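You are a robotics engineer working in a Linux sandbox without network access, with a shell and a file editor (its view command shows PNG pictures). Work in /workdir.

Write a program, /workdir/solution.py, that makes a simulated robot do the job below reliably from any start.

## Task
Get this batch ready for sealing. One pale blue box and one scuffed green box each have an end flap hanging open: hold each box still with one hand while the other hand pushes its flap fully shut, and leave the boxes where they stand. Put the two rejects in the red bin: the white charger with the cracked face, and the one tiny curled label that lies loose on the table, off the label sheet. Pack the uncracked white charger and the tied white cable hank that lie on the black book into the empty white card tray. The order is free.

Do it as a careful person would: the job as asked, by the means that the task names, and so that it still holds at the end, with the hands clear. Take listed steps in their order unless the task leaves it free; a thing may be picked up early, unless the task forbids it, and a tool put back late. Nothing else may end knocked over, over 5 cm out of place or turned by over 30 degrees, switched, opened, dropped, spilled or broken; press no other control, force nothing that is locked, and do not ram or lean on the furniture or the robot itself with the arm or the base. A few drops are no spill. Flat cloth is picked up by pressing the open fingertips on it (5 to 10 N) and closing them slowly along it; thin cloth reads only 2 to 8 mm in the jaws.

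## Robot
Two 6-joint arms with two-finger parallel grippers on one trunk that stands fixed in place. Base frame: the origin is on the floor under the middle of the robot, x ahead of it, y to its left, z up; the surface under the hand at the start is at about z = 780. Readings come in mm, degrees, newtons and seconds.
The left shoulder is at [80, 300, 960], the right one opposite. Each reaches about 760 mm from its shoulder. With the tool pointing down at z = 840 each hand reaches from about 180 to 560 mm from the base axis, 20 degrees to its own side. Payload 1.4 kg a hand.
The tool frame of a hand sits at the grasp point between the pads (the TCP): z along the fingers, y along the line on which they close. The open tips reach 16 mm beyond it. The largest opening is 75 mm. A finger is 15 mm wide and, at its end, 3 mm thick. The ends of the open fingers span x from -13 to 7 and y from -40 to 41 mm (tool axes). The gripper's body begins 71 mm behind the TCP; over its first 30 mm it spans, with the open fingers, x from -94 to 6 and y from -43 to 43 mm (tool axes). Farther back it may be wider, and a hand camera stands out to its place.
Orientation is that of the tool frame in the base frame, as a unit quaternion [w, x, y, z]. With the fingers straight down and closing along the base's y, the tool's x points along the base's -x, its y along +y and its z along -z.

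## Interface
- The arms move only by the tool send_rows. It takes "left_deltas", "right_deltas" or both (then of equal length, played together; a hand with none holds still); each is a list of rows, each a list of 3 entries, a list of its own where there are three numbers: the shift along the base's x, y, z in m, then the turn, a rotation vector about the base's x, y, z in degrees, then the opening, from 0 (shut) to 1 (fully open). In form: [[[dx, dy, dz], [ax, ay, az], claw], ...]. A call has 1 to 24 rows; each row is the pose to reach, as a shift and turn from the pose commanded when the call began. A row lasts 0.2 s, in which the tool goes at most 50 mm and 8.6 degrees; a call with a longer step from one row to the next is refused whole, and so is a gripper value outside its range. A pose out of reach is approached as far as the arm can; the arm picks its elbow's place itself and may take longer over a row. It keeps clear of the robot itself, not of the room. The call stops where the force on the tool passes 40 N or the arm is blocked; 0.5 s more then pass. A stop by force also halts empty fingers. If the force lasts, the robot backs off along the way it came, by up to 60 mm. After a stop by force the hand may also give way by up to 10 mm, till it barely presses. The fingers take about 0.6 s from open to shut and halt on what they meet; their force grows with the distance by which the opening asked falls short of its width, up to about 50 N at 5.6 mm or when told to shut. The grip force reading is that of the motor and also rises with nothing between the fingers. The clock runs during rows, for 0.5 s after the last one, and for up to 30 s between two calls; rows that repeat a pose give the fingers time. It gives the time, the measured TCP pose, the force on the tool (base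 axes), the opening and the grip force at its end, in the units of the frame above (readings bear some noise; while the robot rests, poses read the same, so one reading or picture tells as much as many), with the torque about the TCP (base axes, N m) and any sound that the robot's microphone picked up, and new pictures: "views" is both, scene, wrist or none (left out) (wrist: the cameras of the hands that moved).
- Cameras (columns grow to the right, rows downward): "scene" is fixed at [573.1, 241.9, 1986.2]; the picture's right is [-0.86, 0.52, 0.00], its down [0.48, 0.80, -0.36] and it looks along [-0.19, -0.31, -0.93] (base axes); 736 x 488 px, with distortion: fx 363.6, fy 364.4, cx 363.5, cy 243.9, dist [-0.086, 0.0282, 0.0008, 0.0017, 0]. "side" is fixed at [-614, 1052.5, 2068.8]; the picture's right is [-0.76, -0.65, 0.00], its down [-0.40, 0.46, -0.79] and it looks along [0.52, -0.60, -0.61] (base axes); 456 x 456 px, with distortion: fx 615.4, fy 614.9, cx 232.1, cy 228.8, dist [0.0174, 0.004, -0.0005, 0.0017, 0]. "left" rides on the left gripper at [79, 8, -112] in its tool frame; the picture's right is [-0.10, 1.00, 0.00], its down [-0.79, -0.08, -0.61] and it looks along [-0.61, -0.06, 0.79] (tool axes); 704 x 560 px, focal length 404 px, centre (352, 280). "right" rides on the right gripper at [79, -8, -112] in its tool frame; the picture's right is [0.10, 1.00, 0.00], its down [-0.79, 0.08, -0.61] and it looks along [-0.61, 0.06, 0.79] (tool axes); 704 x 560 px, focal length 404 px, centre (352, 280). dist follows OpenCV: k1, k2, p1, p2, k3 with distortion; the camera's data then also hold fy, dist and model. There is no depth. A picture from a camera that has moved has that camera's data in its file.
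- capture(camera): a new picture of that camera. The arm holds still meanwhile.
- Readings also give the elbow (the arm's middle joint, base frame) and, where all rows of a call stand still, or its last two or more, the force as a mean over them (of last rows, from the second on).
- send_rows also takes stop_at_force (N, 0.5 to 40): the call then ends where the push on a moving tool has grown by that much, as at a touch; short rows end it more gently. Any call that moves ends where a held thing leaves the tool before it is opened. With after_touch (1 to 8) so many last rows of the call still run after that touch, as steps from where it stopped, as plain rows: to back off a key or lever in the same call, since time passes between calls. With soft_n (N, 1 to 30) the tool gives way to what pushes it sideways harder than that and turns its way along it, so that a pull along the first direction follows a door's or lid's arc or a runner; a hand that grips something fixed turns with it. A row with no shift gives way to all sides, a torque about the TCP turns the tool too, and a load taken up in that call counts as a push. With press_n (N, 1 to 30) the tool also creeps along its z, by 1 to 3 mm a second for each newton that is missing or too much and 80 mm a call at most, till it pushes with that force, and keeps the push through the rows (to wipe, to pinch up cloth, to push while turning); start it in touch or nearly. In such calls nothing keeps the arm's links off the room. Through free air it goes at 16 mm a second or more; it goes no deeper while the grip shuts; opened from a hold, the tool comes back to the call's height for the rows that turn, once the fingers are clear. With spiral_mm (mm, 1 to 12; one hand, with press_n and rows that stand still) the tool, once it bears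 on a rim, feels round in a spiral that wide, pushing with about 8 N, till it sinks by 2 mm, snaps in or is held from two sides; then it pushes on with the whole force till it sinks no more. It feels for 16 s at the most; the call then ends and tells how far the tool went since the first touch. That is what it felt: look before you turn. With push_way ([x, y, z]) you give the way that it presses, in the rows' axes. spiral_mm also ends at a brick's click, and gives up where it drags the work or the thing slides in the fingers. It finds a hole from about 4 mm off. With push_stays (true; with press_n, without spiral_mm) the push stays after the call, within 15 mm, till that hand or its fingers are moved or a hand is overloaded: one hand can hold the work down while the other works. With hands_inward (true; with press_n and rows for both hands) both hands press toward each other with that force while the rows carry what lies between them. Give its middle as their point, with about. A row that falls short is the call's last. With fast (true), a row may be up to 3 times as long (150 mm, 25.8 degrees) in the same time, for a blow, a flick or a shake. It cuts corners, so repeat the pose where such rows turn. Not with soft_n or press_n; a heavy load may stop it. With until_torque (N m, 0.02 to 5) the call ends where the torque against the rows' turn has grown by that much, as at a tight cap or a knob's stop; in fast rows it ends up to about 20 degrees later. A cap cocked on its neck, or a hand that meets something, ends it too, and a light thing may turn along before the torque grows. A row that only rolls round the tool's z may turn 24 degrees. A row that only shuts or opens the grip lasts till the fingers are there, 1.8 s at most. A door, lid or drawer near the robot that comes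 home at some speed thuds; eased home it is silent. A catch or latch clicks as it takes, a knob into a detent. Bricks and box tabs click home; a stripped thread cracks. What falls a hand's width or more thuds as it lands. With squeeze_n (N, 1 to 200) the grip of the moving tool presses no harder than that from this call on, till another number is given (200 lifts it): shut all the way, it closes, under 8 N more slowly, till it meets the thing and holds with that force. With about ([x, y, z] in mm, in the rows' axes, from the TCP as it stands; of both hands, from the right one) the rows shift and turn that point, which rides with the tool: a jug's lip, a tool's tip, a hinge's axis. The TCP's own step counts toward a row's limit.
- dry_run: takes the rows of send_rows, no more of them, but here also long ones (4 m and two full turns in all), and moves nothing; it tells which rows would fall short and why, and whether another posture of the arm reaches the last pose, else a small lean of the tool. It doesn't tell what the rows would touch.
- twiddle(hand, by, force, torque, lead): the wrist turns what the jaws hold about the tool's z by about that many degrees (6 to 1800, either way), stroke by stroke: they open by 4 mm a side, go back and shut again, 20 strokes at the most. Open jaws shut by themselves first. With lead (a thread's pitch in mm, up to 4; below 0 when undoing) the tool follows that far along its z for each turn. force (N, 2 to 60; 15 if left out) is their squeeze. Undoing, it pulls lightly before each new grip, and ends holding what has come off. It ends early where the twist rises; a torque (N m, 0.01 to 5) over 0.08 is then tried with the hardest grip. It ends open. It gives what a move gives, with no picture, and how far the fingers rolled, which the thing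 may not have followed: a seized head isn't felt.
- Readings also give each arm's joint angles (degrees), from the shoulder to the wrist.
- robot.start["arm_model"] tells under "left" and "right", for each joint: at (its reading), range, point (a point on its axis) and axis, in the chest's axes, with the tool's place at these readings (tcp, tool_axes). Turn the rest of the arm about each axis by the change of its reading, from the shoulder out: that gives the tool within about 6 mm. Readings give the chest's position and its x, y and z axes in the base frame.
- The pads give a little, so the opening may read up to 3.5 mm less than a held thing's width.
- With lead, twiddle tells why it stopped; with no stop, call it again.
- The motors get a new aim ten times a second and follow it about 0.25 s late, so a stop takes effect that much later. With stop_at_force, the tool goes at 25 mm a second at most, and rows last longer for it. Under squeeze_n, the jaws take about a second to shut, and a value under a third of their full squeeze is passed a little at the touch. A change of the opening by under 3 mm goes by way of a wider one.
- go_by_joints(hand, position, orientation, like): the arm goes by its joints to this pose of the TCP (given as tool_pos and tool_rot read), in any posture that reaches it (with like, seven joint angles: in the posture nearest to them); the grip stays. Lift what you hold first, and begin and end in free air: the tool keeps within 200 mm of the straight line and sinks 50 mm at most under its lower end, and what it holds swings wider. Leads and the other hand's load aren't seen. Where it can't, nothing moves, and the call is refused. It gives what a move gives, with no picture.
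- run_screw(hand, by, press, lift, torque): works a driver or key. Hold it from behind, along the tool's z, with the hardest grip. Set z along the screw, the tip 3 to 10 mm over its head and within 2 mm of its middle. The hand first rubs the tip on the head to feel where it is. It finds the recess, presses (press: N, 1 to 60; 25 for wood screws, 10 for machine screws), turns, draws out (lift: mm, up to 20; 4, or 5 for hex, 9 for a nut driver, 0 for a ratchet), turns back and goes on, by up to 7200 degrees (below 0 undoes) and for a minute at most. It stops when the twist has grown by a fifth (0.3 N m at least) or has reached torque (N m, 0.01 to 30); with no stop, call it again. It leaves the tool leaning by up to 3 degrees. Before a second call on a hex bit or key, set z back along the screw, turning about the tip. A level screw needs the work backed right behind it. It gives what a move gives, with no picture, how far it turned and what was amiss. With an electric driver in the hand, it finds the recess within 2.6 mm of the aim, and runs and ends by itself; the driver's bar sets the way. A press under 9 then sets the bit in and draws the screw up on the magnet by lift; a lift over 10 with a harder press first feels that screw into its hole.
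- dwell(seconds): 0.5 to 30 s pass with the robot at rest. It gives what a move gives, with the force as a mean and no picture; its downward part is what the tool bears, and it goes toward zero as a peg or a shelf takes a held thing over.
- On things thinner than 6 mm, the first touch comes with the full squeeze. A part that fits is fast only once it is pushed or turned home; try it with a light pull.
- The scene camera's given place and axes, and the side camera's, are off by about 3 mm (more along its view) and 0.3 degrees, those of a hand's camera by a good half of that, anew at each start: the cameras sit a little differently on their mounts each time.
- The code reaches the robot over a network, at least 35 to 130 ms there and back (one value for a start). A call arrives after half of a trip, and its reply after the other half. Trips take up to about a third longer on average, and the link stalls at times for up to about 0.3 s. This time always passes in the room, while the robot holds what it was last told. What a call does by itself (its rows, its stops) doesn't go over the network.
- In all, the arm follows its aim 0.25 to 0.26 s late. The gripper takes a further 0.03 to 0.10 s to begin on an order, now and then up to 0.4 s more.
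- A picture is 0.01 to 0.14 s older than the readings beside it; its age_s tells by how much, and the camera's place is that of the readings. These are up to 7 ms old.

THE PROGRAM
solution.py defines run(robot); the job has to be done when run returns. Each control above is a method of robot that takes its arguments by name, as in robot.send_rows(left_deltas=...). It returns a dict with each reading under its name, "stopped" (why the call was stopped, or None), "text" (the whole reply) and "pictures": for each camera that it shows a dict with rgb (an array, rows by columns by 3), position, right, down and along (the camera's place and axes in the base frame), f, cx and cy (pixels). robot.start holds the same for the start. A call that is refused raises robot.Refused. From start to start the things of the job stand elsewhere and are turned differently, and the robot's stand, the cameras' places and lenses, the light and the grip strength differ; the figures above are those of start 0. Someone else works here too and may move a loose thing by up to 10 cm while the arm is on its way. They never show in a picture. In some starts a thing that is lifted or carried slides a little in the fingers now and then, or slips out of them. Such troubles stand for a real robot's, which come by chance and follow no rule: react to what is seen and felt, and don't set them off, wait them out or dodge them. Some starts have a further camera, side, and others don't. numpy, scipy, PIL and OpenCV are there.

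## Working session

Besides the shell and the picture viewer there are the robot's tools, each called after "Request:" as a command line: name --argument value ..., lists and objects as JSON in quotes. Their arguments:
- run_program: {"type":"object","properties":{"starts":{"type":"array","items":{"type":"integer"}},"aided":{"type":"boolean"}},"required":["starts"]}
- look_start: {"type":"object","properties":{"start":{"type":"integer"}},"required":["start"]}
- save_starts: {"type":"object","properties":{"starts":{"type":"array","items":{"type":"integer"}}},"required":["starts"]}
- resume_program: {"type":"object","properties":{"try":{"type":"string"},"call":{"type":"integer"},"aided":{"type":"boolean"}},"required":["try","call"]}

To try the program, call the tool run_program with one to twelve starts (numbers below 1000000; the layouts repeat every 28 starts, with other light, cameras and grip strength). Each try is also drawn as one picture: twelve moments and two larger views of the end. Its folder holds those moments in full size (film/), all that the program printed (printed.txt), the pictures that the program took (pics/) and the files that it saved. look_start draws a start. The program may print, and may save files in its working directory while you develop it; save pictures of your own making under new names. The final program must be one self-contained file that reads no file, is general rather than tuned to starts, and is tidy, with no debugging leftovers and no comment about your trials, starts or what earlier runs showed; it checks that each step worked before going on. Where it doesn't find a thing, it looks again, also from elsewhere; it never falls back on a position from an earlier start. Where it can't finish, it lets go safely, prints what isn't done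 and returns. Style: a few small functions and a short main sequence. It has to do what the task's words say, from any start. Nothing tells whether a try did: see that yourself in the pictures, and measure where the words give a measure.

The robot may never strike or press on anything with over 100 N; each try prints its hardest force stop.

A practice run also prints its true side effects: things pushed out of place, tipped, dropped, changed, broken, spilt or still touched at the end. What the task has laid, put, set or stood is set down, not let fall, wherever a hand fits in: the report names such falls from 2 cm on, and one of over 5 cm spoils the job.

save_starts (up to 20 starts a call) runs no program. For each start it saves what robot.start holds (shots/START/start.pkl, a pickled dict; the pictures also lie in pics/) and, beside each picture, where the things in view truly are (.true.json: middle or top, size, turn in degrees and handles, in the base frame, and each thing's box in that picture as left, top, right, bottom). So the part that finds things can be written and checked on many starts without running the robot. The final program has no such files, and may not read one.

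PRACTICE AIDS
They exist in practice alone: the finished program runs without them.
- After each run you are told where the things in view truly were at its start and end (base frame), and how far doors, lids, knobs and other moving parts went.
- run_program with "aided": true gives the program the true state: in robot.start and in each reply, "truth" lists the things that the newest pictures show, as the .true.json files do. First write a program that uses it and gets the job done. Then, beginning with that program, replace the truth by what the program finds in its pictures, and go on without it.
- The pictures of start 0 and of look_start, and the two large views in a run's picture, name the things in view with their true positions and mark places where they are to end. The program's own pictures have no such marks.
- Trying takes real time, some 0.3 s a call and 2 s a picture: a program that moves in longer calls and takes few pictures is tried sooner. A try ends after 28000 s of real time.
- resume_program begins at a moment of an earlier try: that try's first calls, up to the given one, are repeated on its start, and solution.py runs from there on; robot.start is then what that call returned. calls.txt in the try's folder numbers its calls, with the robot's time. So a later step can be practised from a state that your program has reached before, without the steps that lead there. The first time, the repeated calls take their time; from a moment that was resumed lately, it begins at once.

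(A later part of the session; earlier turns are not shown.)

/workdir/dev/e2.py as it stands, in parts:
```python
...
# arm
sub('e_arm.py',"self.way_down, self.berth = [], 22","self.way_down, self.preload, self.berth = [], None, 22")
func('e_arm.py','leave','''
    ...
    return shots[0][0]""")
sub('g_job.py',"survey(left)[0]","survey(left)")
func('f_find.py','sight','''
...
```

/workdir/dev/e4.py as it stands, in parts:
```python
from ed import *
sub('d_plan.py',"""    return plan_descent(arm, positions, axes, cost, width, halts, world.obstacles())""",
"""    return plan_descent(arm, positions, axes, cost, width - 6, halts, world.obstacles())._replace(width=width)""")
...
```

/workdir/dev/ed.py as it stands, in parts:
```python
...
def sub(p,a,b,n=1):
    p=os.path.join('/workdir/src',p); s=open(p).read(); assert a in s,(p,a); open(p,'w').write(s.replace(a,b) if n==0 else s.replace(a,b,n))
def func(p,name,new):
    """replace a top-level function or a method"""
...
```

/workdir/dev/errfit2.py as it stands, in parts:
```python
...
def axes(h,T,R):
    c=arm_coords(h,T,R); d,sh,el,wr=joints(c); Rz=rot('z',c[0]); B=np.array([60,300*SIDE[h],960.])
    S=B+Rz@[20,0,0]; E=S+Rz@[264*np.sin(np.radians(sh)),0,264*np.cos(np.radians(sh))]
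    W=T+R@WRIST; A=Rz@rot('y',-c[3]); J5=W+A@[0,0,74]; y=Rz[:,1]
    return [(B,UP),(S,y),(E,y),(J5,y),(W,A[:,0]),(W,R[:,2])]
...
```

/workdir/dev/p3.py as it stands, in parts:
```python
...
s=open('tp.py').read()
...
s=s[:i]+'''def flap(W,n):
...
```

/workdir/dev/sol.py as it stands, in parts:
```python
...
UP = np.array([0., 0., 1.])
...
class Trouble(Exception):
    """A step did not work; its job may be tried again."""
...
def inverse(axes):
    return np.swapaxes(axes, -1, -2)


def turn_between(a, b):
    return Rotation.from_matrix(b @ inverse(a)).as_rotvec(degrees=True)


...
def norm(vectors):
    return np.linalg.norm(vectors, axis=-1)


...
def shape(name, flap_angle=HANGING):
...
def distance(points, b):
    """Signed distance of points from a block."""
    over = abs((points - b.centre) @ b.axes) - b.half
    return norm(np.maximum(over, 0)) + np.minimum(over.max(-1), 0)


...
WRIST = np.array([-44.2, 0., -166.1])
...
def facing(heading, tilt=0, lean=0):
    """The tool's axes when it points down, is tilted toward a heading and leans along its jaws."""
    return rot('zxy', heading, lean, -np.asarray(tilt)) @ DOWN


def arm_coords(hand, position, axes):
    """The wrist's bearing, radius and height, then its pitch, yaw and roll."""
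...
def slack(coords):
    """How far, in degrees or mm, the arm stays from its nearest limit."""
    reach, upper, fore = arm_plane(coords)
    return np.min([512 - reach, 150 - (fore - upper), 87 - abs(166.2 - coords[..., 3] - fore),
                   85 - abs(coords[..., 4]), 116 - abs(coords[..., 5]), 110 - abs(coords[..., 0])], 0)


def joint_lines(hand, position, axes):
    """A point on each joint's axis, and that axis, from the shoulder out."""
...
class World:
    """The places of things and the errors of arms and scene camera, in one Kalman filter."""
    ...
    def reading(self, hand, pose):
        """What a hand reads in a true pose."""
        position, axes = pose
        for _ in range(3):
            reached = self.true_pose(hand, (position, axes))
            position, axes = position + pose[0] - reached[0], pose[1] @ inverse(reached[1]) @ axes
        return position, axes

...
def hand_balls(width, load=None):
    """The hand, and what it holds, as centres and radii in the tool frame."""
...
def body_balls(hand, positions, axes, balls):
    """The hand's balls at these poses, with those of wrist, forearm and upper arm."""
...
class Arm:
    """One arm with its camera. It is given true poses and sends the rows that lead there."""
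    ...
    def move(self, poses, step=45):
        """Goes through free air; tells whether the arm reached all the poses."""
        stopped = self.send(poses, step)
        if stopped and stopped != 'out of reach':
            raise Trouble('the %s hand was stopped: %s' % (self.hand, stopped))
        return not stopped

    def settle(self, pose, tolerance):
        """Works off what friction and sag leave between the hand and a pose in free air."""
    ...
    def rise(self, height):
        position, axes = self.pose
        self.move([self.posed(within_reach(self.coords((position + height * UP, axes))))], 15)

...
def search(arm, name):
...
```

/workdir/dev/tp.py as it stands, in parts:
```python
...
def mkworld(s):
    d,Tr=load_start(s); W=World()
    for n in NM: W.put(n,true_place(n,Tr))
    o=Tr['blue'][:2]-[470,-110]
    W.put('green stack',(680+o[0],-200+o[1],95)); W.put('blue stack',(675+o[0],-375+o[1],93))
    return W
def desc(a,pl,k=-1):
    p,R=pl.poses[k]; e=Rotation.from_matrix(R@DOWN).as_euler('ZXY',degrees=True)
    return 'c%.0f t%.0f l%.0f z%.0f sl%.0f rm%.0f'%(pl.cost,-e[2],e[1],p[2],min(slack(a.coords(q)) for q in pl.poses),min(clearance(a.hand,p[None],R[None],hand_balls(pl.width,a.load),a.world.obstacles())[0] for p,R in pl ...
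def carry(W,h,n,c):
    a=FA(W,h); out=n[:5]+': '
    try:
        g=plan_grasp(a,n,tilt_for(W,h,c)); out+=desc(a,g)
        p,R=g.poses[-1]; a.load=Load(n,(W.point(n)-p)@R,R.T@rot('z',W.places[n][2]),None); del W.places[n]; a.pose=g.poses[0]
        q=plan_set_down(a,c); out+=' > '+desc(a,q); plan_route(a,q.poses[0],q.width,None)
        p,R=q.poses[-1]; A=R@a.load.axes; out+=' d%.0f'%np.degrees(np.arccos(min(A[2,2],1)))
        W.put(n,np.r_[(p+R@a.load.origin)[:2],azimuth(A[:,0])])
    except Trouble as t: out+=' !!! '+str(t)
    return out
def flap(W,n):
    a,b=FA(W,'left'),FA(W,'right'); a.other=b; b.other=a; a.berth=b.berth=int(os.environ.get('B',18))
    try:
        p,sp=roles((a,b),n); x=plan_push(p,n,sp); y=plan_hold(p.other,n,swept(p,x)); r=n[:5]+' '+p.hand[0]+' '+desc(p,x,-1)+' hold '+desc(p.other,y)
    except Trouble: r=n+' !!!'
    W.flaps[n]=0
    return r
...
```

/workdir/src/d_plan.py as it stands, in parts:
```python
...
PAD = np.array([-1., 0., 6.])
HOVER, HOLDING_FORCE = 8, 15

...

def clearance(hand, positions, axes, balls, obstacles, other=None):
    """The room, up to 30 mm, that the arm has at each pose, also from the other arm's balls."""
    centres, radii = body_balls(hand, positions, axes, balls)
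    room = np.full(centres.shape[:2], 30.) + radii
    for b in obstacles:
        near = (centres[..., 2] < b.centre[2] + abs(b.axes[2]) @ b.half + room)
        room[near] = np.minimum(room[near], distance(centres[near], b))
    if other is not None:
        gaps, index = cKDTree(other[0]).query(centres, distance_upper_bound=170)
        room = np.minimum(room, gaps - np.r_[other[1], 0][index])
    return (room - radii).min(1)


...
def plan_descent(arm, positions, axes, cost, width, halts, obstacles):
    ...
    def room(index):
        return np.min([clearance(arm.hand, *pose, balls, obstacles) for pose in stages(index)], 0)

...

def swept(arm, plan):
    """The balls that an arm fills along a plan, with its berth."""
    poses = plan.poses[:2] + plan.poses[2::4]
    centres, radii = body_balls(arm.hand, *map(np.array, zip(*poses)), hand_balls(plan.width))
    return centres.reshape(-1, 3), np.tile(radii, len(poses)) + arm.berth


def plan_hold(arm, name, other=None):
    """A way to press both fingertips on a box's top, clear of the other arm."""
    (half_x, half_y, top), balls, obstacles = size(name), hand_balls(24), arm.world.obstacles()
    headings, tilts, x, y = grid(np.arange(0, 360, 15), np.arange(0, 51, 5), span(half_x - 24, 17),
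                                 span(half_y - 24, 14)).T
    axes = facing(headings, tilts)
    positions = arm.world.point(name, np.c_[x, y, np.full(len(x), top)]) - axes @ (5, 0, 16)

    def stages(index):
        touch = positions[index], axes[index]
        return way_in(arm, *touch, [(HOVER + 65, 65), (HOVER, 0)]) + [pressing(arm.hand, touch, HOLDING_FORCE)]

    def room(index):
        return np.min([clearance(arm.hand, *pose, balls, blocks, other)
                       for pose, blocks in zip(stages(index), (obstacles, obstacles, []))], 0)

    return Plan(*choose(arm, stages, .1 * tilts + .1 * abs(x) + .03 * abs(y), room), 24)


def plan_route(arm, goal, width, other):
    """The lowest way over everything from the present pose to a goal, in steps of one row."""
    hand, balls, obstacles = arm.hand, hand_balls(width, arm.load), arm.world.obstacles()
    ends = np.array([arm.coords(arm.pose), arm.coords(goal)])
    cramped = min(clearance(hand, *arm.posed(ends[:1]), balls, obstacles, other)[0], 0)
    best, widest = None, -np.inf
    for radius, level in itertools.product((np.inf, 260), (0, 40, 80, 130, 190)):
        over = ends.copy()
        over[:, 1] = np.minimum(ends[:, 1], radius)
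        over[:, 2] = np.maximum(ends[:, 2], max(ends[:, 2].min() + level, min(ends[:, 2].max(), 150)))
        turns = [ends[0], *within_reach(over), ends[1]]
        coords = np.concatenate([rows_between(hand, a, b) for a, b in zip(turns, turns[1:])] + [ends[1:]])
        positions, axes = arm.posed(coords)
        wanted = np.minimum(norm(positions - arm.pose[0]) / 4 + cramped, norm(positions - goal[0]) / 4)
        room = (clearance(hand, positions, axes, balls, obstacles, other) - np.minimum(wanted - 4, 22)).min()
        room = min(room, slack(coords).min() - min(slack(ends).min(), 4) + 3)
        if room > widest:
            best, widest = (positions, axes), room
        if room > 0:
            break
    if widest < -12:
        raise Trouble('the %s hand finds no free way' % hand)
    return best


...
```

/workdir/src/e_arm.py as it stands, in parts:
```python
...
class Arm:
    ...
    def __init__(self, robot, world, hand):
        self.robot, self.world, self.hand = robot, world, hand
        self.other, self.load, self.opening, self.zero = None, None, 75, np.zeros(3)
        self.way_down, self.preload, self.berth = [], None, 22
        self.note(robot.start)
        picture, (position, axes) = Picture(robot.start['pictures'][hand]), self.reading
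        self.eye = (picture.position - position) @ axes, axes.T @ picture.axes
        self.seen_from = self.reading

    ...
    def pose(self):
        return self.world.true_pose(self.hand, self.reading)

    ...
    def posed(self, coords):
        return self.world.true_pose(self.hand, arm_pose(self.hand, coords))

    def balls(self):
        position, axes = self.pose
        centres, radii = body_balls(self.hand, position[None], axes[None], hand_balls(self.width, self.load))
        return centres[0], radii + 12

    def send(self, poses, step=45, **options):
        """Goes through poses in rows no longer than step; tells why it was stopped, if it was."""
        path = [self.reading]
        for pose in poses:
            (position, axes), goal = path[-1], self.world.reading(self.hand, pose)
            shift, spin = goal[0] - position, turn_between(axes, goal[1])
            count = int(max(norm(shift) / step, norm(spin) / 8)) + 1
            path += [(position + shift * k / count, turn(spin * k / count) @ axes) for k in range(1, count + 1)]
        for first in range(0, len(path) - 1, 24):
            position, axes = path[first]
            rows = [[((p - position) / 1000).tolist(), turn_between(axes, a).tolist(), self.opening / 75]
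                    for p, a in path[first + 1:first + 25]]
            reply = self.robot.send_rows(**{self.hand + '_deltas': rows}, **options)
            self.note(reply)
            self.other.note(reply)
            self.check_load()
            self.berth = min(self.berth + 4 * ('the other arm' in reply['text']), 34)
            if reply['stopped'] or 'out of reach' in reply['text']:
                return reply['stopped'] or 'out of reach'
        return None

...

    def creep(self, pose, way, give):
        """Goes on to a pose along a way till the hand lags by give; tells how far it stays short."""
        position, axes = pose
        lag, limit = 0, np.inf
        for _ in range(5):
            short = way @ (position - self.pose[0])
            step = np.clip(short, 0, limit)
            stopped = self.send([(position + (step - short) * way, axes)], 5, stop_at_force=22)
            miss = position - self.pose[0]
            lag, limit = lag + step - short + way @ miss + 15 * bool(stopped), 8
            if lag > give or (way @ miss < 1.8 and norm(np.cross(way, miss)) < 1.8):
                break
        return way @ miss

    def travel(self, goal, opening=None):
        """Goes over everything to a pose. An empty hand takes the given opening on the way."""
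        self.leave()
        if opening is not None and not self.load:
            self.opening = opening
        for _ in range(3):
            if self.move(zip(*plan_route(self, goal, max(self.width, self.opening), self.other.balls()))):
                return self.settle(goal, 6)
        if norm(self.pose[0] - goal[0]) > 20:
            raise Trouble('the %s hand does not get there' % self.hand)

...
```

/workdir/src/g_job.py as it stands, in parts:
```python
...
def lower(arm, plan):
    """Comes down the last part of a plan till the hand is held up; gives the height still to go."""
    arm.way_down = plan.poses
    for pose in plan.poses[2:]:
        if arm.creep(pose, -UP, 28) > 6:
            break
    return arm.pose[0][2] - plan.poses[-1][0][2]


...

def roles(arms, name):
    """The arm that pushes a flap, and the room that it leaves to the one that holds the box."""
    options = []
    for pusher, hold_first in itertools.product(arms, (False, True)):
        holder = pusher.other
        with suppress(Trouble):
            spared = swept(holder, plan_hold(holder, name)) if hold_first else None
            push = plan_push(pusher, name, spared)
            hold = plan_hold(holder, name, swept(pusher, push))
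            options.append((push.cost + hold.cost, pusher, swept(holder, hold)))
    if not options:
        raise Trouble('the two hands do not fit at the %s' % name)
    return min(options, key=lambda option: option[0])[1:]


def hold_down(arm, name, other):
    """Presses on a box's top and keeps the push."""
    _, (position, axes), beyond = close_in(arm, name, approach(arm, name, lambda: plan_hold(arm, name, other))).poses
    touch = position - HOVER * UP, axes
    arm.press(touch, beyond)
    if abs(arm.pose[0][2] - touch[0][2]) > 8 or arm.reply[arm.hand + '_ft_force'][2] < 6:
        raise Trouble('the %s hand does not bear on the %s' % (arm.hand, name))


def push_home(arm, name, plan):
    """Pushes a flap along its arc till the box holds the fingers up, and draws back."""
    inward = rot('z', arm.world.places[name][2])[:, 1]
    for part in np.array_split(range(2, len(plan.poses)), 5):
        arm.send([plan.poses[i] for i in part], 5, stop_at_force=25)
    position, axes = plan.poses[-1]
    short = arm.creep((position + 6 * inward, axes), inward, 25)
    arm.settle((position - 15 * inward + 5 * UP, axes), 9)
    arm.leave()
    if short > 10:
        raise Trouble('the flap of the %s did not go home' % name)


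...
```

Request:
run_program --starts '[0]' --aided true

```text
start 0: the program ran to its end; ended at 24 s after 21 calls; force stops 0; side effects: none; picture: runs/021_start0/film.png
truly, at the start (base frame, mm): unsealed speaker box middle [470.0, -110.0, 811.0], turned -90.0 degrees; flap of the unsealed speaker box middle [379.0, -110.0, 801.0], turned to 51.4 degrees (shut 0.0, open 70.0); scuffed charger box middle [320.0, 60.0, 799.0], turned 0.0 degrees; flap of the scuffed charger box middle [320.0, -28.0, 802.0], turned to 47.6 degrees (shut 0.0, open 70.0); cracked wall charger middle [515.0, -309.0, 793.0], turned 35.0 degrees; curled stray label middle [380.0, -250.0, 780.0], turned -90.0 degrees; wall charger middle [469.0, 406.0, 806.0], turned 160.0 degrees; card tray inside top [490.0, 137.0, 782.0], turned -175.0 degrees; tied cable hank middle [422.0, 338.0, 801.0], turned -87.0 degrees; curled stray label end middle [374.0, -250.0, 784.0], turned to -64.0 degrees (shut 0.0, open 90.0); tally book middle [450.0, 370.0, 786.0], turned 0.0 degrees; rear flap of the scuffed charger box middle [320.0, 134.0, 796.0], turned to 0.0 degrees (shut 0.0, open 70.0); flap of the sealed speaker box marked f middle [608.0, -331.0, 874.0], turned to -0.0 degrees (shut 0.0, open 70.0); reject bin middle [381.0, -509.0, 842.0], turned 39.0 degrees; card tray middle [490.0, 137.0, 793.0], turned -175.0 degrees; pocket speaker middle [476.0, -110.0, 805.0], turned -90.0 degrees
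truly, at the end (base frame, mm): unsealed speaker box middle [472.0, -108.0, 811.0], turned -90.0 degrees; flap of the unsealed speaker box middle [382.0, -109.0, 801.0], turned to 51.3 degrees (shut 0.0, open 70.0); scuffed charger box middle [320.0, 60.0, 799.0], turned 0.0 degrees; flap of the scuffed charger box middle [320.0, -28.0, 802.0], turned to 47.6 degrees (shut 0.0, open 70.0); cracked wall charger middle [515.0, -309.0, 793.0], turned 35.0 degrees; reject bin top [381.0, -509.0, 784.0], turned 39.0 degrees; wall charger middle [469.0, 406.0, 806.0], turned 160.0 degrees; card tray inside top [490.0, 137.0, 782.0], turned -175.0 degrees; tied cable hank middle [422.0, 338.0, 801.0], turned -87.0 degrees; pocket speaker middle [478.0, -108.0, 805.0], turned -90.0 degrees; flap of the sealed charger box marked c middle [602.0, -221.0, 832.0], turned to 0.0 degrees (shut 0.0, open 70.0); tally book middle [450.0, 370.0, 786.0], turned 0.0 degrees; flap of the sealed charger box marked b middle [598.0, -219.0, 799.0], turned to 0.0 degrees (shut 0.0, open 70.0); sealed charger box marked c middle [675.0, -213.0, 833.0], turned -84.0 degrees; end of the label in the tenth column of the first  middle [657.0, -29.0, 781.0], turned to -0.0 degrees (shut 0.0, open 90.0); label sheet middle [606.0, 25.0, 780.0], turned -83.0 degrees
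truly, parts that move: flap of the unsealed speaker box turns from 0 (shut) to 70 (open) degrees: 51.4 at the start, 42.8 to 51.5 on the way, 51.3 at the end; flap of the scuffed charger box turns from 0 (shut) to 70 (open) degrees: 47.6 at the start, 47.6 to 47.6 on the way, 47.6 at the end; curled stray label end turns from 0 (shut) to 90 (open) degrees: -64 at the start, -64 to -64 on the way, -64 at the end; rear flap of the scuffed charger box turns from 0 (shut) to 70 (open) degrees: 0 at the start, 0 to 0 on the way, 0 at the end; flap of the sealed speaker box marked f turns from 0 (shut) to 70 (open) degrees: -0 at the start, -0 to -0 on the way, -0 at the end; flap of the sealed speaker box marked d turns from 0 (shut) to 70 (open) degrees: 0 at the start, 0 to 0 on the way, 0 at the end; flap of the sealed charger box marked c turns from 0 (shut) to 70 (open) degrees: 0 at the start, 0 to 0 on the way, 0 at the end; seal end of the loosely sealed speaker box turns from 0 (shut) to 90 (open) degrees: 22 at the start, 22 to 22 on the way, 22 at the end
[-65.8 -29.6 -66.9] [-7.3 16.1 -0.4]
left hand would fall short: row 18, 19, 20, 21, 22, 23, 24 (row 18: the arm would meet the other arm; short by 14.0 mm and 0.0 degrees; no clear posture reaches the last pose from here; it does with the tool turned by [5.0, -28.0, 11.0] degrees about the base axes)
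a [ 485.5 -111.6  866.3] [-3.8, -1.7, 1.1] [(17, -30, -22), (19, -21, -40), (None, -19, -27), (13, -29, 12), (None, -64, -44)]
b [ 484.  -112.2  858.4] [-5.6, -2.3, 21.6] [(17, -28, -22), (17, -9, -21), (None, -16, -27), (None, -64, -57), (None, -63, -44)]
stopped in row 1 (left hand): the force on the tool changed by as much as was asked; the commanded pose now lies on the row's line, as far along as the tool got [ 489.6 -109.4  866.6] [0.7, -0.7, 1.0]
None [ 489.6 -109.4  866.6] [-0.2, -0.6, 2.7]
[62.5 28.3 68.9] [  7.4 -15.2   0.8] [-1.6, -1.2, 0.3]
```

```bash
cd /workdir; cat dev/sol.py - > solution.py <<'E'

def run(robot):
    import re, pickle
    world = World()
    left, right = Arm(robot, world, 'left'), Arm(robot, world, 'right')
    left.other, right.other = right, left
    right.opening = 24; left.opening = 0
    left.rise(80); right.rise(80)
    rng = np.random.default_rng(0); data = []
    for head, tilt, P in ((30, 40, (490, -110, 930)), (-60, 30, (500, -150, 930)), (90, 20, (450, -80, 930)), (0, 0, (400, -60, 930)), (45, 10, (330, 0, 930)), (-20, 45, (580, -160, 930))):
        R = facing(head, tilt); P = np.array(P, float)
        right.move([(P, R)]); right.settle((P, R), 3)
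        n = 0
        while n < 45:
            A = facing(rng.uniform(-110, 70), rng.uniform(0, 50), rng.uniform(-40, 40))
            goal = P + rng.uniform((-200, -120, -100), (60, 40, 30)); way = np.array([rng.uniform(-.6, .3), 1, 0]); way /= norm(way)
            pts = goal + way * (276 - 12 * np.arange(24))[:, None]
            if slack(arm_coords('left', pts, np.tile(A, (24, 1, 1)))).min() < 3: continue
            n += 1; p0, a0 = left.reading
            t = robot.dry_run(left_deltas=[[((p - p0) / 1000).tolist(), turn_between(a0, A).tolist(), 0] for p in pts])['text']
            data.append((right.reading, pts, A, t))
    pickle.dump(data, open('d.pkl', 'wb'))
E
```

```text
(no output)
```

Request:
run_program --starts '[0]' --aided true

```text
start 0: the program ran to its end; ended at 57 s after 284 calls; force stops 0; side effects: none; picture: runs/022_start0/film.png
truly, at the start (base frame, mm): unsealed speaker box middle [470.0, -110.0, 811.0], turned -90.0 degrees; flap of the unsealed speaker box middle [379.0, -110.0, 801.0], turned to 51.4 degrees (shut 0.0, open 70.0); scuffed charger box middle [320.0, 60.0, 799.0], turned 0.0 degrees; flap of the scuffed charger box middle [320.0, -28.0, 802.0], turned to 47.6 degrees (shut 0.0, open 70.0); cracked wall charger middle [515.0, -309.0, 793.0], turned 35.0 degrees; curled stray label middle [380.0, -250.0, 780.0], turned -90.0 degrees; wall charger middle [469.0, 406.0, 806.0], turned 160.0 degrees; card tray inside top [490.0, 137.0, 782.0], turned -175.0 degrees; tied cable hank middle [422.0, 338.0, 801.0], turned -87.0 degrees; curled stray label end middle [374.0, -250.0, 784.0], turned to -64.0 degrees (shut 0.0, open 90.0); tally book middle [450.0, 370.0, 786.0], turned 0.0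 degrees; rear flap of the scuffed charger box middle [320.0, 134.0, 796.0], turned to 0.0 degrees (shut 0.0, open 70.0); flap of the sealed speaker box marked f middle [608.0, -331.0, 874.0], turned to -0.0 degrees (shut 0.0, open 70.0); reject bin middle [381.0, -509.0, 842.0], turned 39.0 degrees; card tray middle [490.0, 137.0, 793.0], turned -175.0 degrees; pocket speaker middle [476.0, -110.0, 805.0], turned -90.0 degrees
truly, at the end (base frame, mm): unsealed speaker box middle [470.0, -110.0, 811.0], turned -90.0 degrees; flap of the unsealed speaker box middle [379.0, -110.0, 801.0], turned to 51.4 degrees (shut 0.0, open 70.0); scuffed charger box middle [320.0, 60.0, 799.0], turned 0.0 degrees; flap of the scuffed charger box middle [320.0, -28.0, 802.0], turned to 47.6 degrees (shut 0.0, open 70.0); cracked wall charger middle [515.0, -309.0, 793.0], turned 35.0 degrees; reject bin top [381.0, -509.0, 784.0], turned 39.0 degrees; wall charger middle [469.0, 406.0, 806.0], turned 160.0 degrees; card tray inside top [490.0, 137.0, 782.0], turned -175.0 degrees; tied cable hank middle [422.0, 338.0, 801.0], turned -87.0 degrees; flap of the sealed charger box marked c middle [602.0, -221.0, 832.0], turned to 0.0 degrees (shut 0.0, open 70.0); seal label middle [598.0, -208.0, 820.0], turned -83.0 degrees; seal end of the sealed charger box marked b middle [601.0, -219.0, 816.0], turned to 90.3 degrees (shut 0.0, open 90.0); seal label middle [596.0, -219.0, 811.0], turned 97.0 degrees; flap of the sealed charger box marked b middle [598.0, -219.0, 799.0], turned to 0.0 degrees (shut 0.0, open 70.0); sealed charger box marked c middle [675.0, -213.0, 833.0], turned -84.0 degrees; card tray middle [675.0, -213.0, 831.0], turned -84.0 degrees
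truly, parts that move: flap of the unsealed speaker box turns from 0 (shut) to 70 (open) degrees: 51.4 at the start, 51.4 to 51.4 on the way, 51.4 at the end; flap of the scuffed charger box turns from 0 (shut) to 70 (open) degrees: 47.6 at the start, 47.6 to 47.6 on the way, 47.6 at the end; curled stray label end turns from 0 (shut) to 90 (open) degrees: -64 at the start, -64 to -64 on the way, -64 at the end; rear flap of the scuffed charger box turns from 0 (shut) to 70 (open) degrees: 0 at the start, 0 to 0 on the way, 0 at the end; flap of the sealed speaker box marked f turns from 0 (shut) to 70 (open) degrees: -0 at the start, -0 to -0 on the way, -0 at the end; flap of the sealed speaker box marked d turns from 0 (shut) to 70 (open) degrees: 0 at the start, 0 to 0 on the way, 0 at the end; flap of the sealed charger box marked c turns from 0 (shut) to 70 (open) degrees: 0 at the start, 0 to 0 on the way, 0 at the end; seal end of the loosely sealed speaker box turns from 0 (shut) to 90 (open) degrees: 22 at the start, 22 to 22 on the way, 22 at the end
```

```bash
cd /workdir/dev; cat > k6.py <<'E'
from sol import *
import pickle,re,collections
np.set_printoptions(precision=1,suppress=True,linewidth=200)
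D=pickle.load(open('/workdir/runs/022_start0/d.pkl','rb'))
print(collections.Counter(re.sub(r'[-\d.]+','#',re.search(r'\(row.*?;',t)[0]) if '(row' in t else t[:60] for *_,t in D))
S=[]
for R,pts,A,t in D:
    m=re.search(r'\(row (\d+): the arm would meet the other arm; short by ([\d.]+) mm and ([\d.]+)',t)
    if m and int(m[1])>1:
        k=int(m[1])-1; way=(pts[1]-pts[0])/12; S.append((R,(pts[k]-way*float(m[2]),A),float(m[2]),float(m[3]),1))
    elif 'fall short' not in t: S.append((R,(pts[-1],A),0,0,0))
pickle.dump(S,open('self.pkl','wb'))
out=[]
for R,L,sh,an,hit in S:
    a,ra=body_balls('left',L[0][None],L[1][None],hand_balls(0)); b,rb=body_balls('right',R[0][None],R[1][None],hand_balls(24))
    d=norm(a[0][:,None]-b[0][None])-ra[:,None]-rb[None]; i,j=np.unravel_index(d.argmin(),d.shape)
    out.append((hit,round(d.min()),i-len(ra),j-len(rb),sh,an))
print([o[1:] for o in sorted(out,reverse=True) if o[0]][:40])
g=np.array([o[1] for o in out if o[0]]); print(len(g),np.percentile(g,[0,10,25,50,75,90,100]))
g=np.array([o[1] for o in out if not o[0]]); print(len(g),np.sort(g)[:20])
E
python3 k6.py
```

```text
Counter({'(row #: the arm would meet the other arm;': 162, 'every row is in reach': 84, "(row #: the arm would meet the robot's body;": 24})
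[(14, np.int64(-12), np.int64(-4), 9.0, 0.0), (7, np.int64(-12), np.int64(-5), 8.0, 0.0), (6, np.int64(-12), np.int64(-6), 9.0, 0.0), (1, np.int64(-12), np.int64(-150), 6.0, 0.0), (0, np.int64(-12), np.int64(-6), 13.0, 0.0), (-1, np.int64(-12), np.int64(-4), 13.0, 0.0), (-2, np.int64(-12), np.int64(-4), 9.0, 0.0), (-4, np.int64(-12), np.int64(-10), 13.0, 0.0), (-6, np.int64(-12), np.int64(-5), 14.0, 0.0), (-7, np.int64(-12), np.int64(-6), 6.0, 0.0), (-7, np.int64(-12), np.int64(-9), 11.0, 0.0), (-7, np.int64(-12), np.int64(-9), 11.0, 0.0), (-7, np.int64(-12), np.int64(-10), 9.0, 0.0), (-7, np.int64(-12), np.int64(-18), 10.0, 0.0), (-8, np.int64(-30), np.int64(-13), 6.0, 0.0), (-9, np.int64(-12), np.int64(-3), 3.0, 0.0), (-9, np.int64(-12), np.int64(-18), 6.0, 0.0), (-10, np.int64(-10), np.int64(-12), 13.0, 0.0), (-10, np.int64(-12), np.int64(-9), 11.0, 0.0), (-10, np.int64(-12), np.int64(-10), 10.0, 0.0), (-10, np.int64(-12), np.int64(-123), 10.0, 0.0), (-10, np.int64(-12), np.int64(-125), 11.0, 0.0), (-10, np.int64(-72), np.int64(-21), 9.0, 0.0), (-10, np.int64(-128), np.int64(-21), 6.0, 0.0), (-11, np.int64(-10), np.int64(-12), 8.0, 0.0), (-12, np.int64(-10), np.int64(-12), 13.0, 0.0), (-12, np.int64(-12), np.int64(-32), 11.0, 0.0), (-12, np.int64(-182), np.int64(-13), 12.0, 0.0), (-13, np.int64(-12), np.int64(-72), 14.0, 0.0), (-14, np.int64(-12), np.int64(-18), 13.0, 0.0), (-14, np.int64(-12), np.int64(-18), 3.0, 0.0), (-14, np.int64(-12), np.int64(-72), 3.0, 0.0), (-14, np.int64(-150), np.int64(-20), 7.0, 0.0), (-15, np.int64(-11), np.int64(-150), 13.0, 0.0), (-15, np.int64(-12), np.int64(-6), 9.0, 0.0), (-15, np.int64(-12), np.int64(-10), 9.0, 0.0), (-15, np.int64(-12), np.int64(-52), 12.0, 0.0), (-15, np.int64(-12), np.int64(-72), 13.0, 0.0), (-15, np.int64(-12),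 np.int64(-72), 4.0, 0.0), (-16, np.int64(-12), np.int64(-7), 6.0, 0.0)]
162 [-52.  -33.9 -27.  -22.  -16.   -9.1  14. ]
84 [-41 -39 -30 -28 -28 -28 -27 -26 -25 -24 -24 -22 -20 -20 -20 -19 -17 -17 -17 -15]
```

```bash
cd /workdir/dev; cat > k7.py <<'E'
from sol import *
import pickle
from scipy.optimize import least_squares
np.set_printoptions(precision=1,suppress=True,linewidth=200)
S=pickle.load(open('self.pkl','rb'))
Rp=np.array([s[0][0] for s in S]);Ra=np.array([s[0][1] for s in S]);Lp=np.array([s[1][0] for s in S]);La=np.array([s[1][1] for s in S]);hit=np.array([s[4] for s in S])>0
def body(h,p,a,x):
    _,(sh,_),(el,_),(ne,_),(wr,_),_=joint_lines(h,p,a)
    end=p+a@np.array([x[4],0,x[5]]); beg=p+a@np.array([x[6],0,x[7]])
    segs=[(sh,el),(el,ne),(ne,wr),(beg,end)]
    return np.stack([np.linspace(a_,b_,14,axis=1) for a_,b_ in segs],1),x[:4]
def gaps(x):
    A,ra=body('left',Lp,La,x);B,rb=body('right',Rp,Ra,x)
    d=norm(A[:,:,None,:,None]-B[:,None,:,None]).min((3,4))-ra[:,None]-rb[None]
    return d.reshape(len(d),-1)
def res(x):
    g=gaps(x).min(1); return np.where(hit,g,np.minimum(g,0))
for x0 in ([40,45,45,45,-44,-40,-44,-166],[40,45,45,45,-10,-40,-44,-166],[50,50,50,50,-44,-80,-44,-166]):
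    o=least_squares(res,np.array(x0,float),loss='soft_l1',f_scale=2,diff_step=1e-2); r=res(o.x)
    print(o.x,'res',np.percentile(r[hit],[0,5,25,50,75,95,100]),r[~hit].min(),np.bincount(gaps(o.x).argmin(1)[hit],minlength=16))
E
python3 k7.py
```

```text
[  69.9   39.1   69.7   17.3  101.9  -59.5  -22.  -139.3] res [-29.7 -18.2  -5.7   2.3   8.4  37.6  64.7] -33.639850475444945 [  0   0   0   0   0   0   0   0  13  10 115  19   0   0   0   5]
[  66.2   36.3   69.1   16.   119.4  -54.7 -115.4 -186.1] res [-29.  -18.3  -6.1   1.8   9.   38.5  63.6] -32.25674166011996 [ 0  0  0  0  0  0  0  0  7  5 95 19  6  4 20  6]
[  66.3   36.8   69.    16.3  118.7  -54.7 -114.6 -185.1] res [-29.  -18.2  -6.1   1.8   8.9  38.5  63.6] -32.24931591471554 [ 0  0  0  0  0  0  0  0  7  5 95 19  6  4 20  6]
```

```bash
cd /workdir/dev; cat > e5.py <<'E'
from ed import *
func('d_plan.py','body_balls','''
def body_balls(hand, pose, balls):
    """The hand's balls at these poses, with those of wrist, forearm and upper arm."""
    _, (shoulder, _), (elbow, _), (neck, _), (wrist, ahead), _ = joint_lines(hand, *pose)
    arm = np.stack([wrist + 75 * ahead, wrist + 35 * ahead, *np.linspace(neck, elbow, 6),
                    *np.linspace(elbow, shoulder, 6)[1:-1]], 1)
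    return (np.concatenate([balls[0] @ inverse(pose[1]) + pose[0][:, None], arm], 1),
            np.r_[balls[1], 42, 42, np.full(6, 51), np.full(4, 35)])


def bulk(arm, pose, balls):
    """An arm's balls as they truly lie, and as the robot's own guard reckons them from the readings."""
    guarded = np.r_[balls[0], [WRIST + (0, 0, 75)]], np.r_[balls[1], 55]
    return body_balls(arm.hand, pose, balls), body_balls(arm.hand, arm.world.reading(arm.hand, pose), guarded)


def swept(arm, poses, width):
    """The bulk of an arm in all these poses, with its berth."""
    both = bulk(arm, tuple(map(np.array, zip(*poses))), hand_balls(width, arm.load))
    return [(centres.reshape(-1, 3), np.tile(radii, len(poses)) + berth)
            for (centres, radii), berth in zip(both, (6, arm.berth))]
''')
s=open('/workdir/src/d_plan.py').read(); i=s.index('def swept(arm, plan)'); j=s.index('def plan_hold'); open('/workdir/src/d_plan.py','w').write(s[:i]+s[j:])
func('d_plan.py','clearance','''
def clearance(arm, pose, balls, obstacles, other=None):
    """The room, up to 30 mm, that the arm has at each pose, also from the other arm's bulk."""
    centres, radii = body_balls(arm.hand, pose, balls)
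    gaps = np.full(centres.shape[:2], 30.) + radii
    for b in obstacles:
        near = centres[..., 2] < b.centre[2] + abs(b.axes[2]) @ b.half + gaps
        gaps[near] = np.minimum(gaps[near], distance(centres[near], b))
    room = (gaps - radii).min(1)
    for (centres, radii), (points, sizes) in zip(bulk(arm, pose, balls), other) if other else ():
        for group in (sizes < 36, sizes >= 36):
            gaps, index = cKDTree(points[group]).query(centres, distance_upper_bound=85 + sizes[group].max())
            room = np.minimum(room, (gaps - np.r_[sizes[group], 0][index] - radii).min(1))
    return room
''')
sub('d_plan.py',"clearance(arm.hand, *pose,","clearance(arm, pose,",0)
sub('d_plan.py',"clearance(hand, *arm.posed(ends[:1]),","clearance(arm, arm.posed(ends[:1]),")
sub('d_plan.py',"clearance(hand, positions, axes, balls","clearance(arm, (positions, axes), balls")
sub('d_plan.py',"def plan_route(arm, goal, width, other):","def plan_route(arm, goal, width):")
sub('d_plan.py',"    ends = np.array([arm.coords","    other = swept(arm.other, [arm.other.pose], arm.other.width)\n    ends = np.array([arm.coords")
sub('d_plan.py',"HOLDING_FORCE = 8, 15","HOLDING_FORCE = 8, 11")
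sub('e_arm.py',"max(self.width, self.opening), self.other.balls())","max(self.width, self.opening))")
func('e_arm.py','balls','')
sub('e_arm.py',"[], None, 22","[], None, 2")
sub('e_arm.py',"""            self.berth = min(self.berth + 4 * ('the other arm' in reply['text']), 34)
            if reply['stopped'] or 'out of reach' in reply['text']:
""","""            if 'the other arm' in reply['text']:
                self.berth = self.other.berth = min(self.berth + 4, 18)
            if reply['stopped'] or 'out of reach' in reply['text']:
                self.preload = self.other.preload = None
""")
sub('e_arm.py','''tells why it was stopped, if it was."""''','''tells why it was stopped, if it was.

        A stop ends the pressing of both arms.
        """''')
sub('e_arm.py',"""    def creep(self, pose, way, give):""","""    def creep(self, pose, way, give, **options):""")
sub('e_arm.py',"5, stop_at_force=22)","4.5, **options)")
sub('g_job.py',"arm.creep(pose, -UP, 28)","arm.creep(pose, -UP, 28, stop_at_force=22)")
sub('g_job.py',"5, stop_at_force=25)","5)")
sub('g_job.py',"arm.send([plan.poses[i]","arm.move([plan.poses[i]")
sub('g_job.py',"""        arm.move([plan.poses[i] for i in part], 5)
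""","""        if not arm.other.preload:
            raise Trouble('the %s is no longer held' % name)
        arm.move([plan.poses[i] for i in part], 5)
""")
sub('g_job.py',"def roles(",'''def room_for(arm, plan):
    return swept(arm, plan.poses[:2] + plan.poses[2::4], plan.width)


def roles(''')
sub('g_job.py',"swept(holder, ","room_for(holder, ",0)
sub('g_job.py',"swept(pusher, ","room_for(pusher, ",0)
sub('g_job.py',"_ft_force'][2] < 6","_ft_force'][2] < 5 or not arm.preload")
s=open('tp.py').read()
s=s.replace("clearance(a.hand,p[None],R[None],","clearance(a,(p[None],R[None]),").replace("swept(p,x)","room_for(p,x)").replace("; plan_route(a,q.poses[0],q.width,None)","").replace("get('B',18)","get('B',2)")
open('tp.py','w').write(s)
E
python3 e5.py; sh mk.sh; python3 - <<'E'
from tp import *
o={}
for s in range(28):
    if s!=17: o.setdefault(tuple(mkworld(s).places['blue box'][:2].round()),[]).append(s)
print(o)
E
(OMP_NUM_THREADS=1 B=6 timeout 500 python3 tp.py f 1 2 3 9 13 11 > f.txt 2>&1 &) ; OMP_NUM_THREADS=1 timeout 500 python3 tp.py f 1 2 3 9 13 11 ; sleep 20; cat f.txt
```

```text
{(np.float64(470.0), np.float64(-110.0)): [0, 12, 20], (np.float64(570.0), np.float64(-160.0)): [1, 9, 13, 15, 19, 25], (np.float64(470.0), np.float64(-60.0)): [2], (np.float64(520.0), np.float64(-110.0)): [3, 5, 24], (np.float64(570.0), np.float64(-210.0)): [4], (np.float64(520.0), np.float64(-210.0)): [6], (np.float64(520.0), np.float64(-160.0)): [7], (np.float64(570.0), np.float64(-60.0)): [8, 10, 16], (np.float64(470.0), np.float64(-160.0)): [11, 23], (np.float64(570.0), np.float64(-110.0)): [14, 26, 27], (np.float64(470.0), np.float64(-210.0)): [18, 22], (np.float64(520.0), np.float64(-60.0)): [21]}
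1 blue  l c8 t50 l-10 z829 sl31 rm-1 hold c12 t37 l7 z801 sl20 rm-19 | green r c9 t25 l20 z803 sl45 rm-1 hold c4 t6 l4 z798 sl21 rm-17 36s
2 blue  l c11 t-0 l30 z831 sl40 rm0 hold c12 t19 l5 z818 sl28 rm-22 | green r c9 t50 l0 z801 sl32 rm-1 hold c3 t-1 l2 z812 sl25 rm-15 45s
3 blue  l c11 t25 l20 z831 sl53 rm-0 hold c13 t41 l7 z800 sl38 rm-16 | green r c9 t25 l20 z803 sl38 rm-1 hold c3 t-1 l3 z805 sl17 rm-15 42s
9 blue  l c8 t50 l-10 z829 sl31 rm-1 hold c12 t37 l7 z801 sl20 rm-19 | green r c9 t25 l20 z803 sl45 rm-1 hold c4 t6 l4 z798 sl21 rm-17 36s
13 blue  l c8 t50 l-10 z829 sl31 rm-1 hold c12 t37 l7 z801 sl20 rm-19 | green r c9 t25 l20 z803 sl45 rm-1 hold c4 t6 l4 z798 sl21 rm-17 37s
11 blue  l c11 t25 l20 z831 sl44 rm-0 hold c13 t37 l6 z811 sl33 rm-19 | green r c10 t50 l0 z801 sl25 rm-1 hold c3 t3 l4 z806 sl23 rm-17 45s
1 blue  l c8 t50 l-10 z829 sl31 rm-1 hold c12 t37 l7 z801 sl20 rm-19 | green r c9 t25 l20 z803 sl45 rm-1 hold c4 t6 l4 z798 sl21 rm-17 36s
2 blue  l c11 t30 l20 z831 sl43 rm-0 hold c9 t2 l-6 z819 sl10 rm-21 | green r c9 t50 l0 z801 sl32 rm-1 hold c3 t-1 l2 z812 sl25 rm-15 45s
3 blue  l c11 t25 l20 z831 sl53 rm-0 hold c13 t41 l7 z800 sl38 rm-16 | green r c9 t25 l20 z803 sl38 rm-1 hold c3 t-0 l4 z805 sl18 rm-15 43s
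9 blue  l c8 t50 l-10 z829 sl31 rm-1 hold c12 t37 l7 z801 sl20 rm-19 | green r c9 t25 l20 z803 sl45 rm-1 hold c4 t6 l4 z798 sl21 rm-17 37s
13 blue  l c8 t50 l-10 z829 sl31 rm-1 hold c12 t37 l7 z801 sl20 rm-19 | green r c9 t25 l20 z803 sl45 rm-1 hold c4 t6 l4 z798 sl21 rm-17 37s
11 blue  l c11 t25 l20 z831 sl44 rm-0 hold c13 t37 l6 z811 sl33 rm-19 | green r c10 t50 l0 z801 sl25 rm-1 hold c3 t3 l4 z806 sl23 rm-17 45s
```

```bash
cd /workdir/dev; sh mk.sh; python3 -c "import ast;ast.parse(open('/workdir/solution.py').read());print('ok')"; python3 -m pyflakes sol.py 2>/dev/null | head; grep -n "def press" -A16 ../src/e_arm.py; grep -n "def push_home" -A18 ../src/g_job.py; ls /workdir/runs | tail -3; pgrep -fa tp.py
```

```text
ok
103:    def press(self, touch, beyond):
104-        """Bears on what it touches in one pose by asking for one beyond it, till it leaves."""
105-        self.preload = touch[0] - beyond[0], touch[1] @ inverse(beyond[1])
106-        self.move([touch, beyond, beyond], 5)
107-
108-    def leave(self):
109-        """Eases off and goes back up the way that the hand came down."""
110-        if self.preload:
111-            (shift, spin), self.preload = self.preload, None
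112-            self.move([(self.pose[0] + shift, spin @ self.pose[1])], 6)
113-        if self.way_down:
114-            top, *lower = self.way_down
115-            self.move([pose for pose in lower[::-1] if pose[0][2] > self.pose[0][2]] + [top], 8)
116-            self.way_down = []
117-            self.settle(top, 10)
118-
119-    def grip(self, opening, squeeze=200):
146:def push_home(arm, name, plan):
147-    """Pushes a flap along its arc till the box holds the fingers up, and draws back."""
148-    inward = rot('z', arm.world.places[name][2])[:, 1]
149-    for part in np.array_split(range(2, len(plan.poses)), 5):
150-        if not arm.other.preload:
151-            raise Trouble('the %s is no longer held' % name)
152-        arm.move([plan.poses[i] for i in part], 5)
153-    position, axes = plan.poses[-1]
154-    short = arm.creep((position + 6 * inward, axes), inward, 25)
155-    arm.settle((position - 15 * inward + 5 * UP, axes), 9)
156-    arm.leave()
157-    if short > 10:
158-        raise Trouble('the flap of the %s did not go home' % name)
159-
160-
161-def shut_flap(arms, name):
162-    world = arms[0].world
163-    if name not in world.places:
164-        search(arms[0], name)
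020_start4
021_start0
022_start0
```

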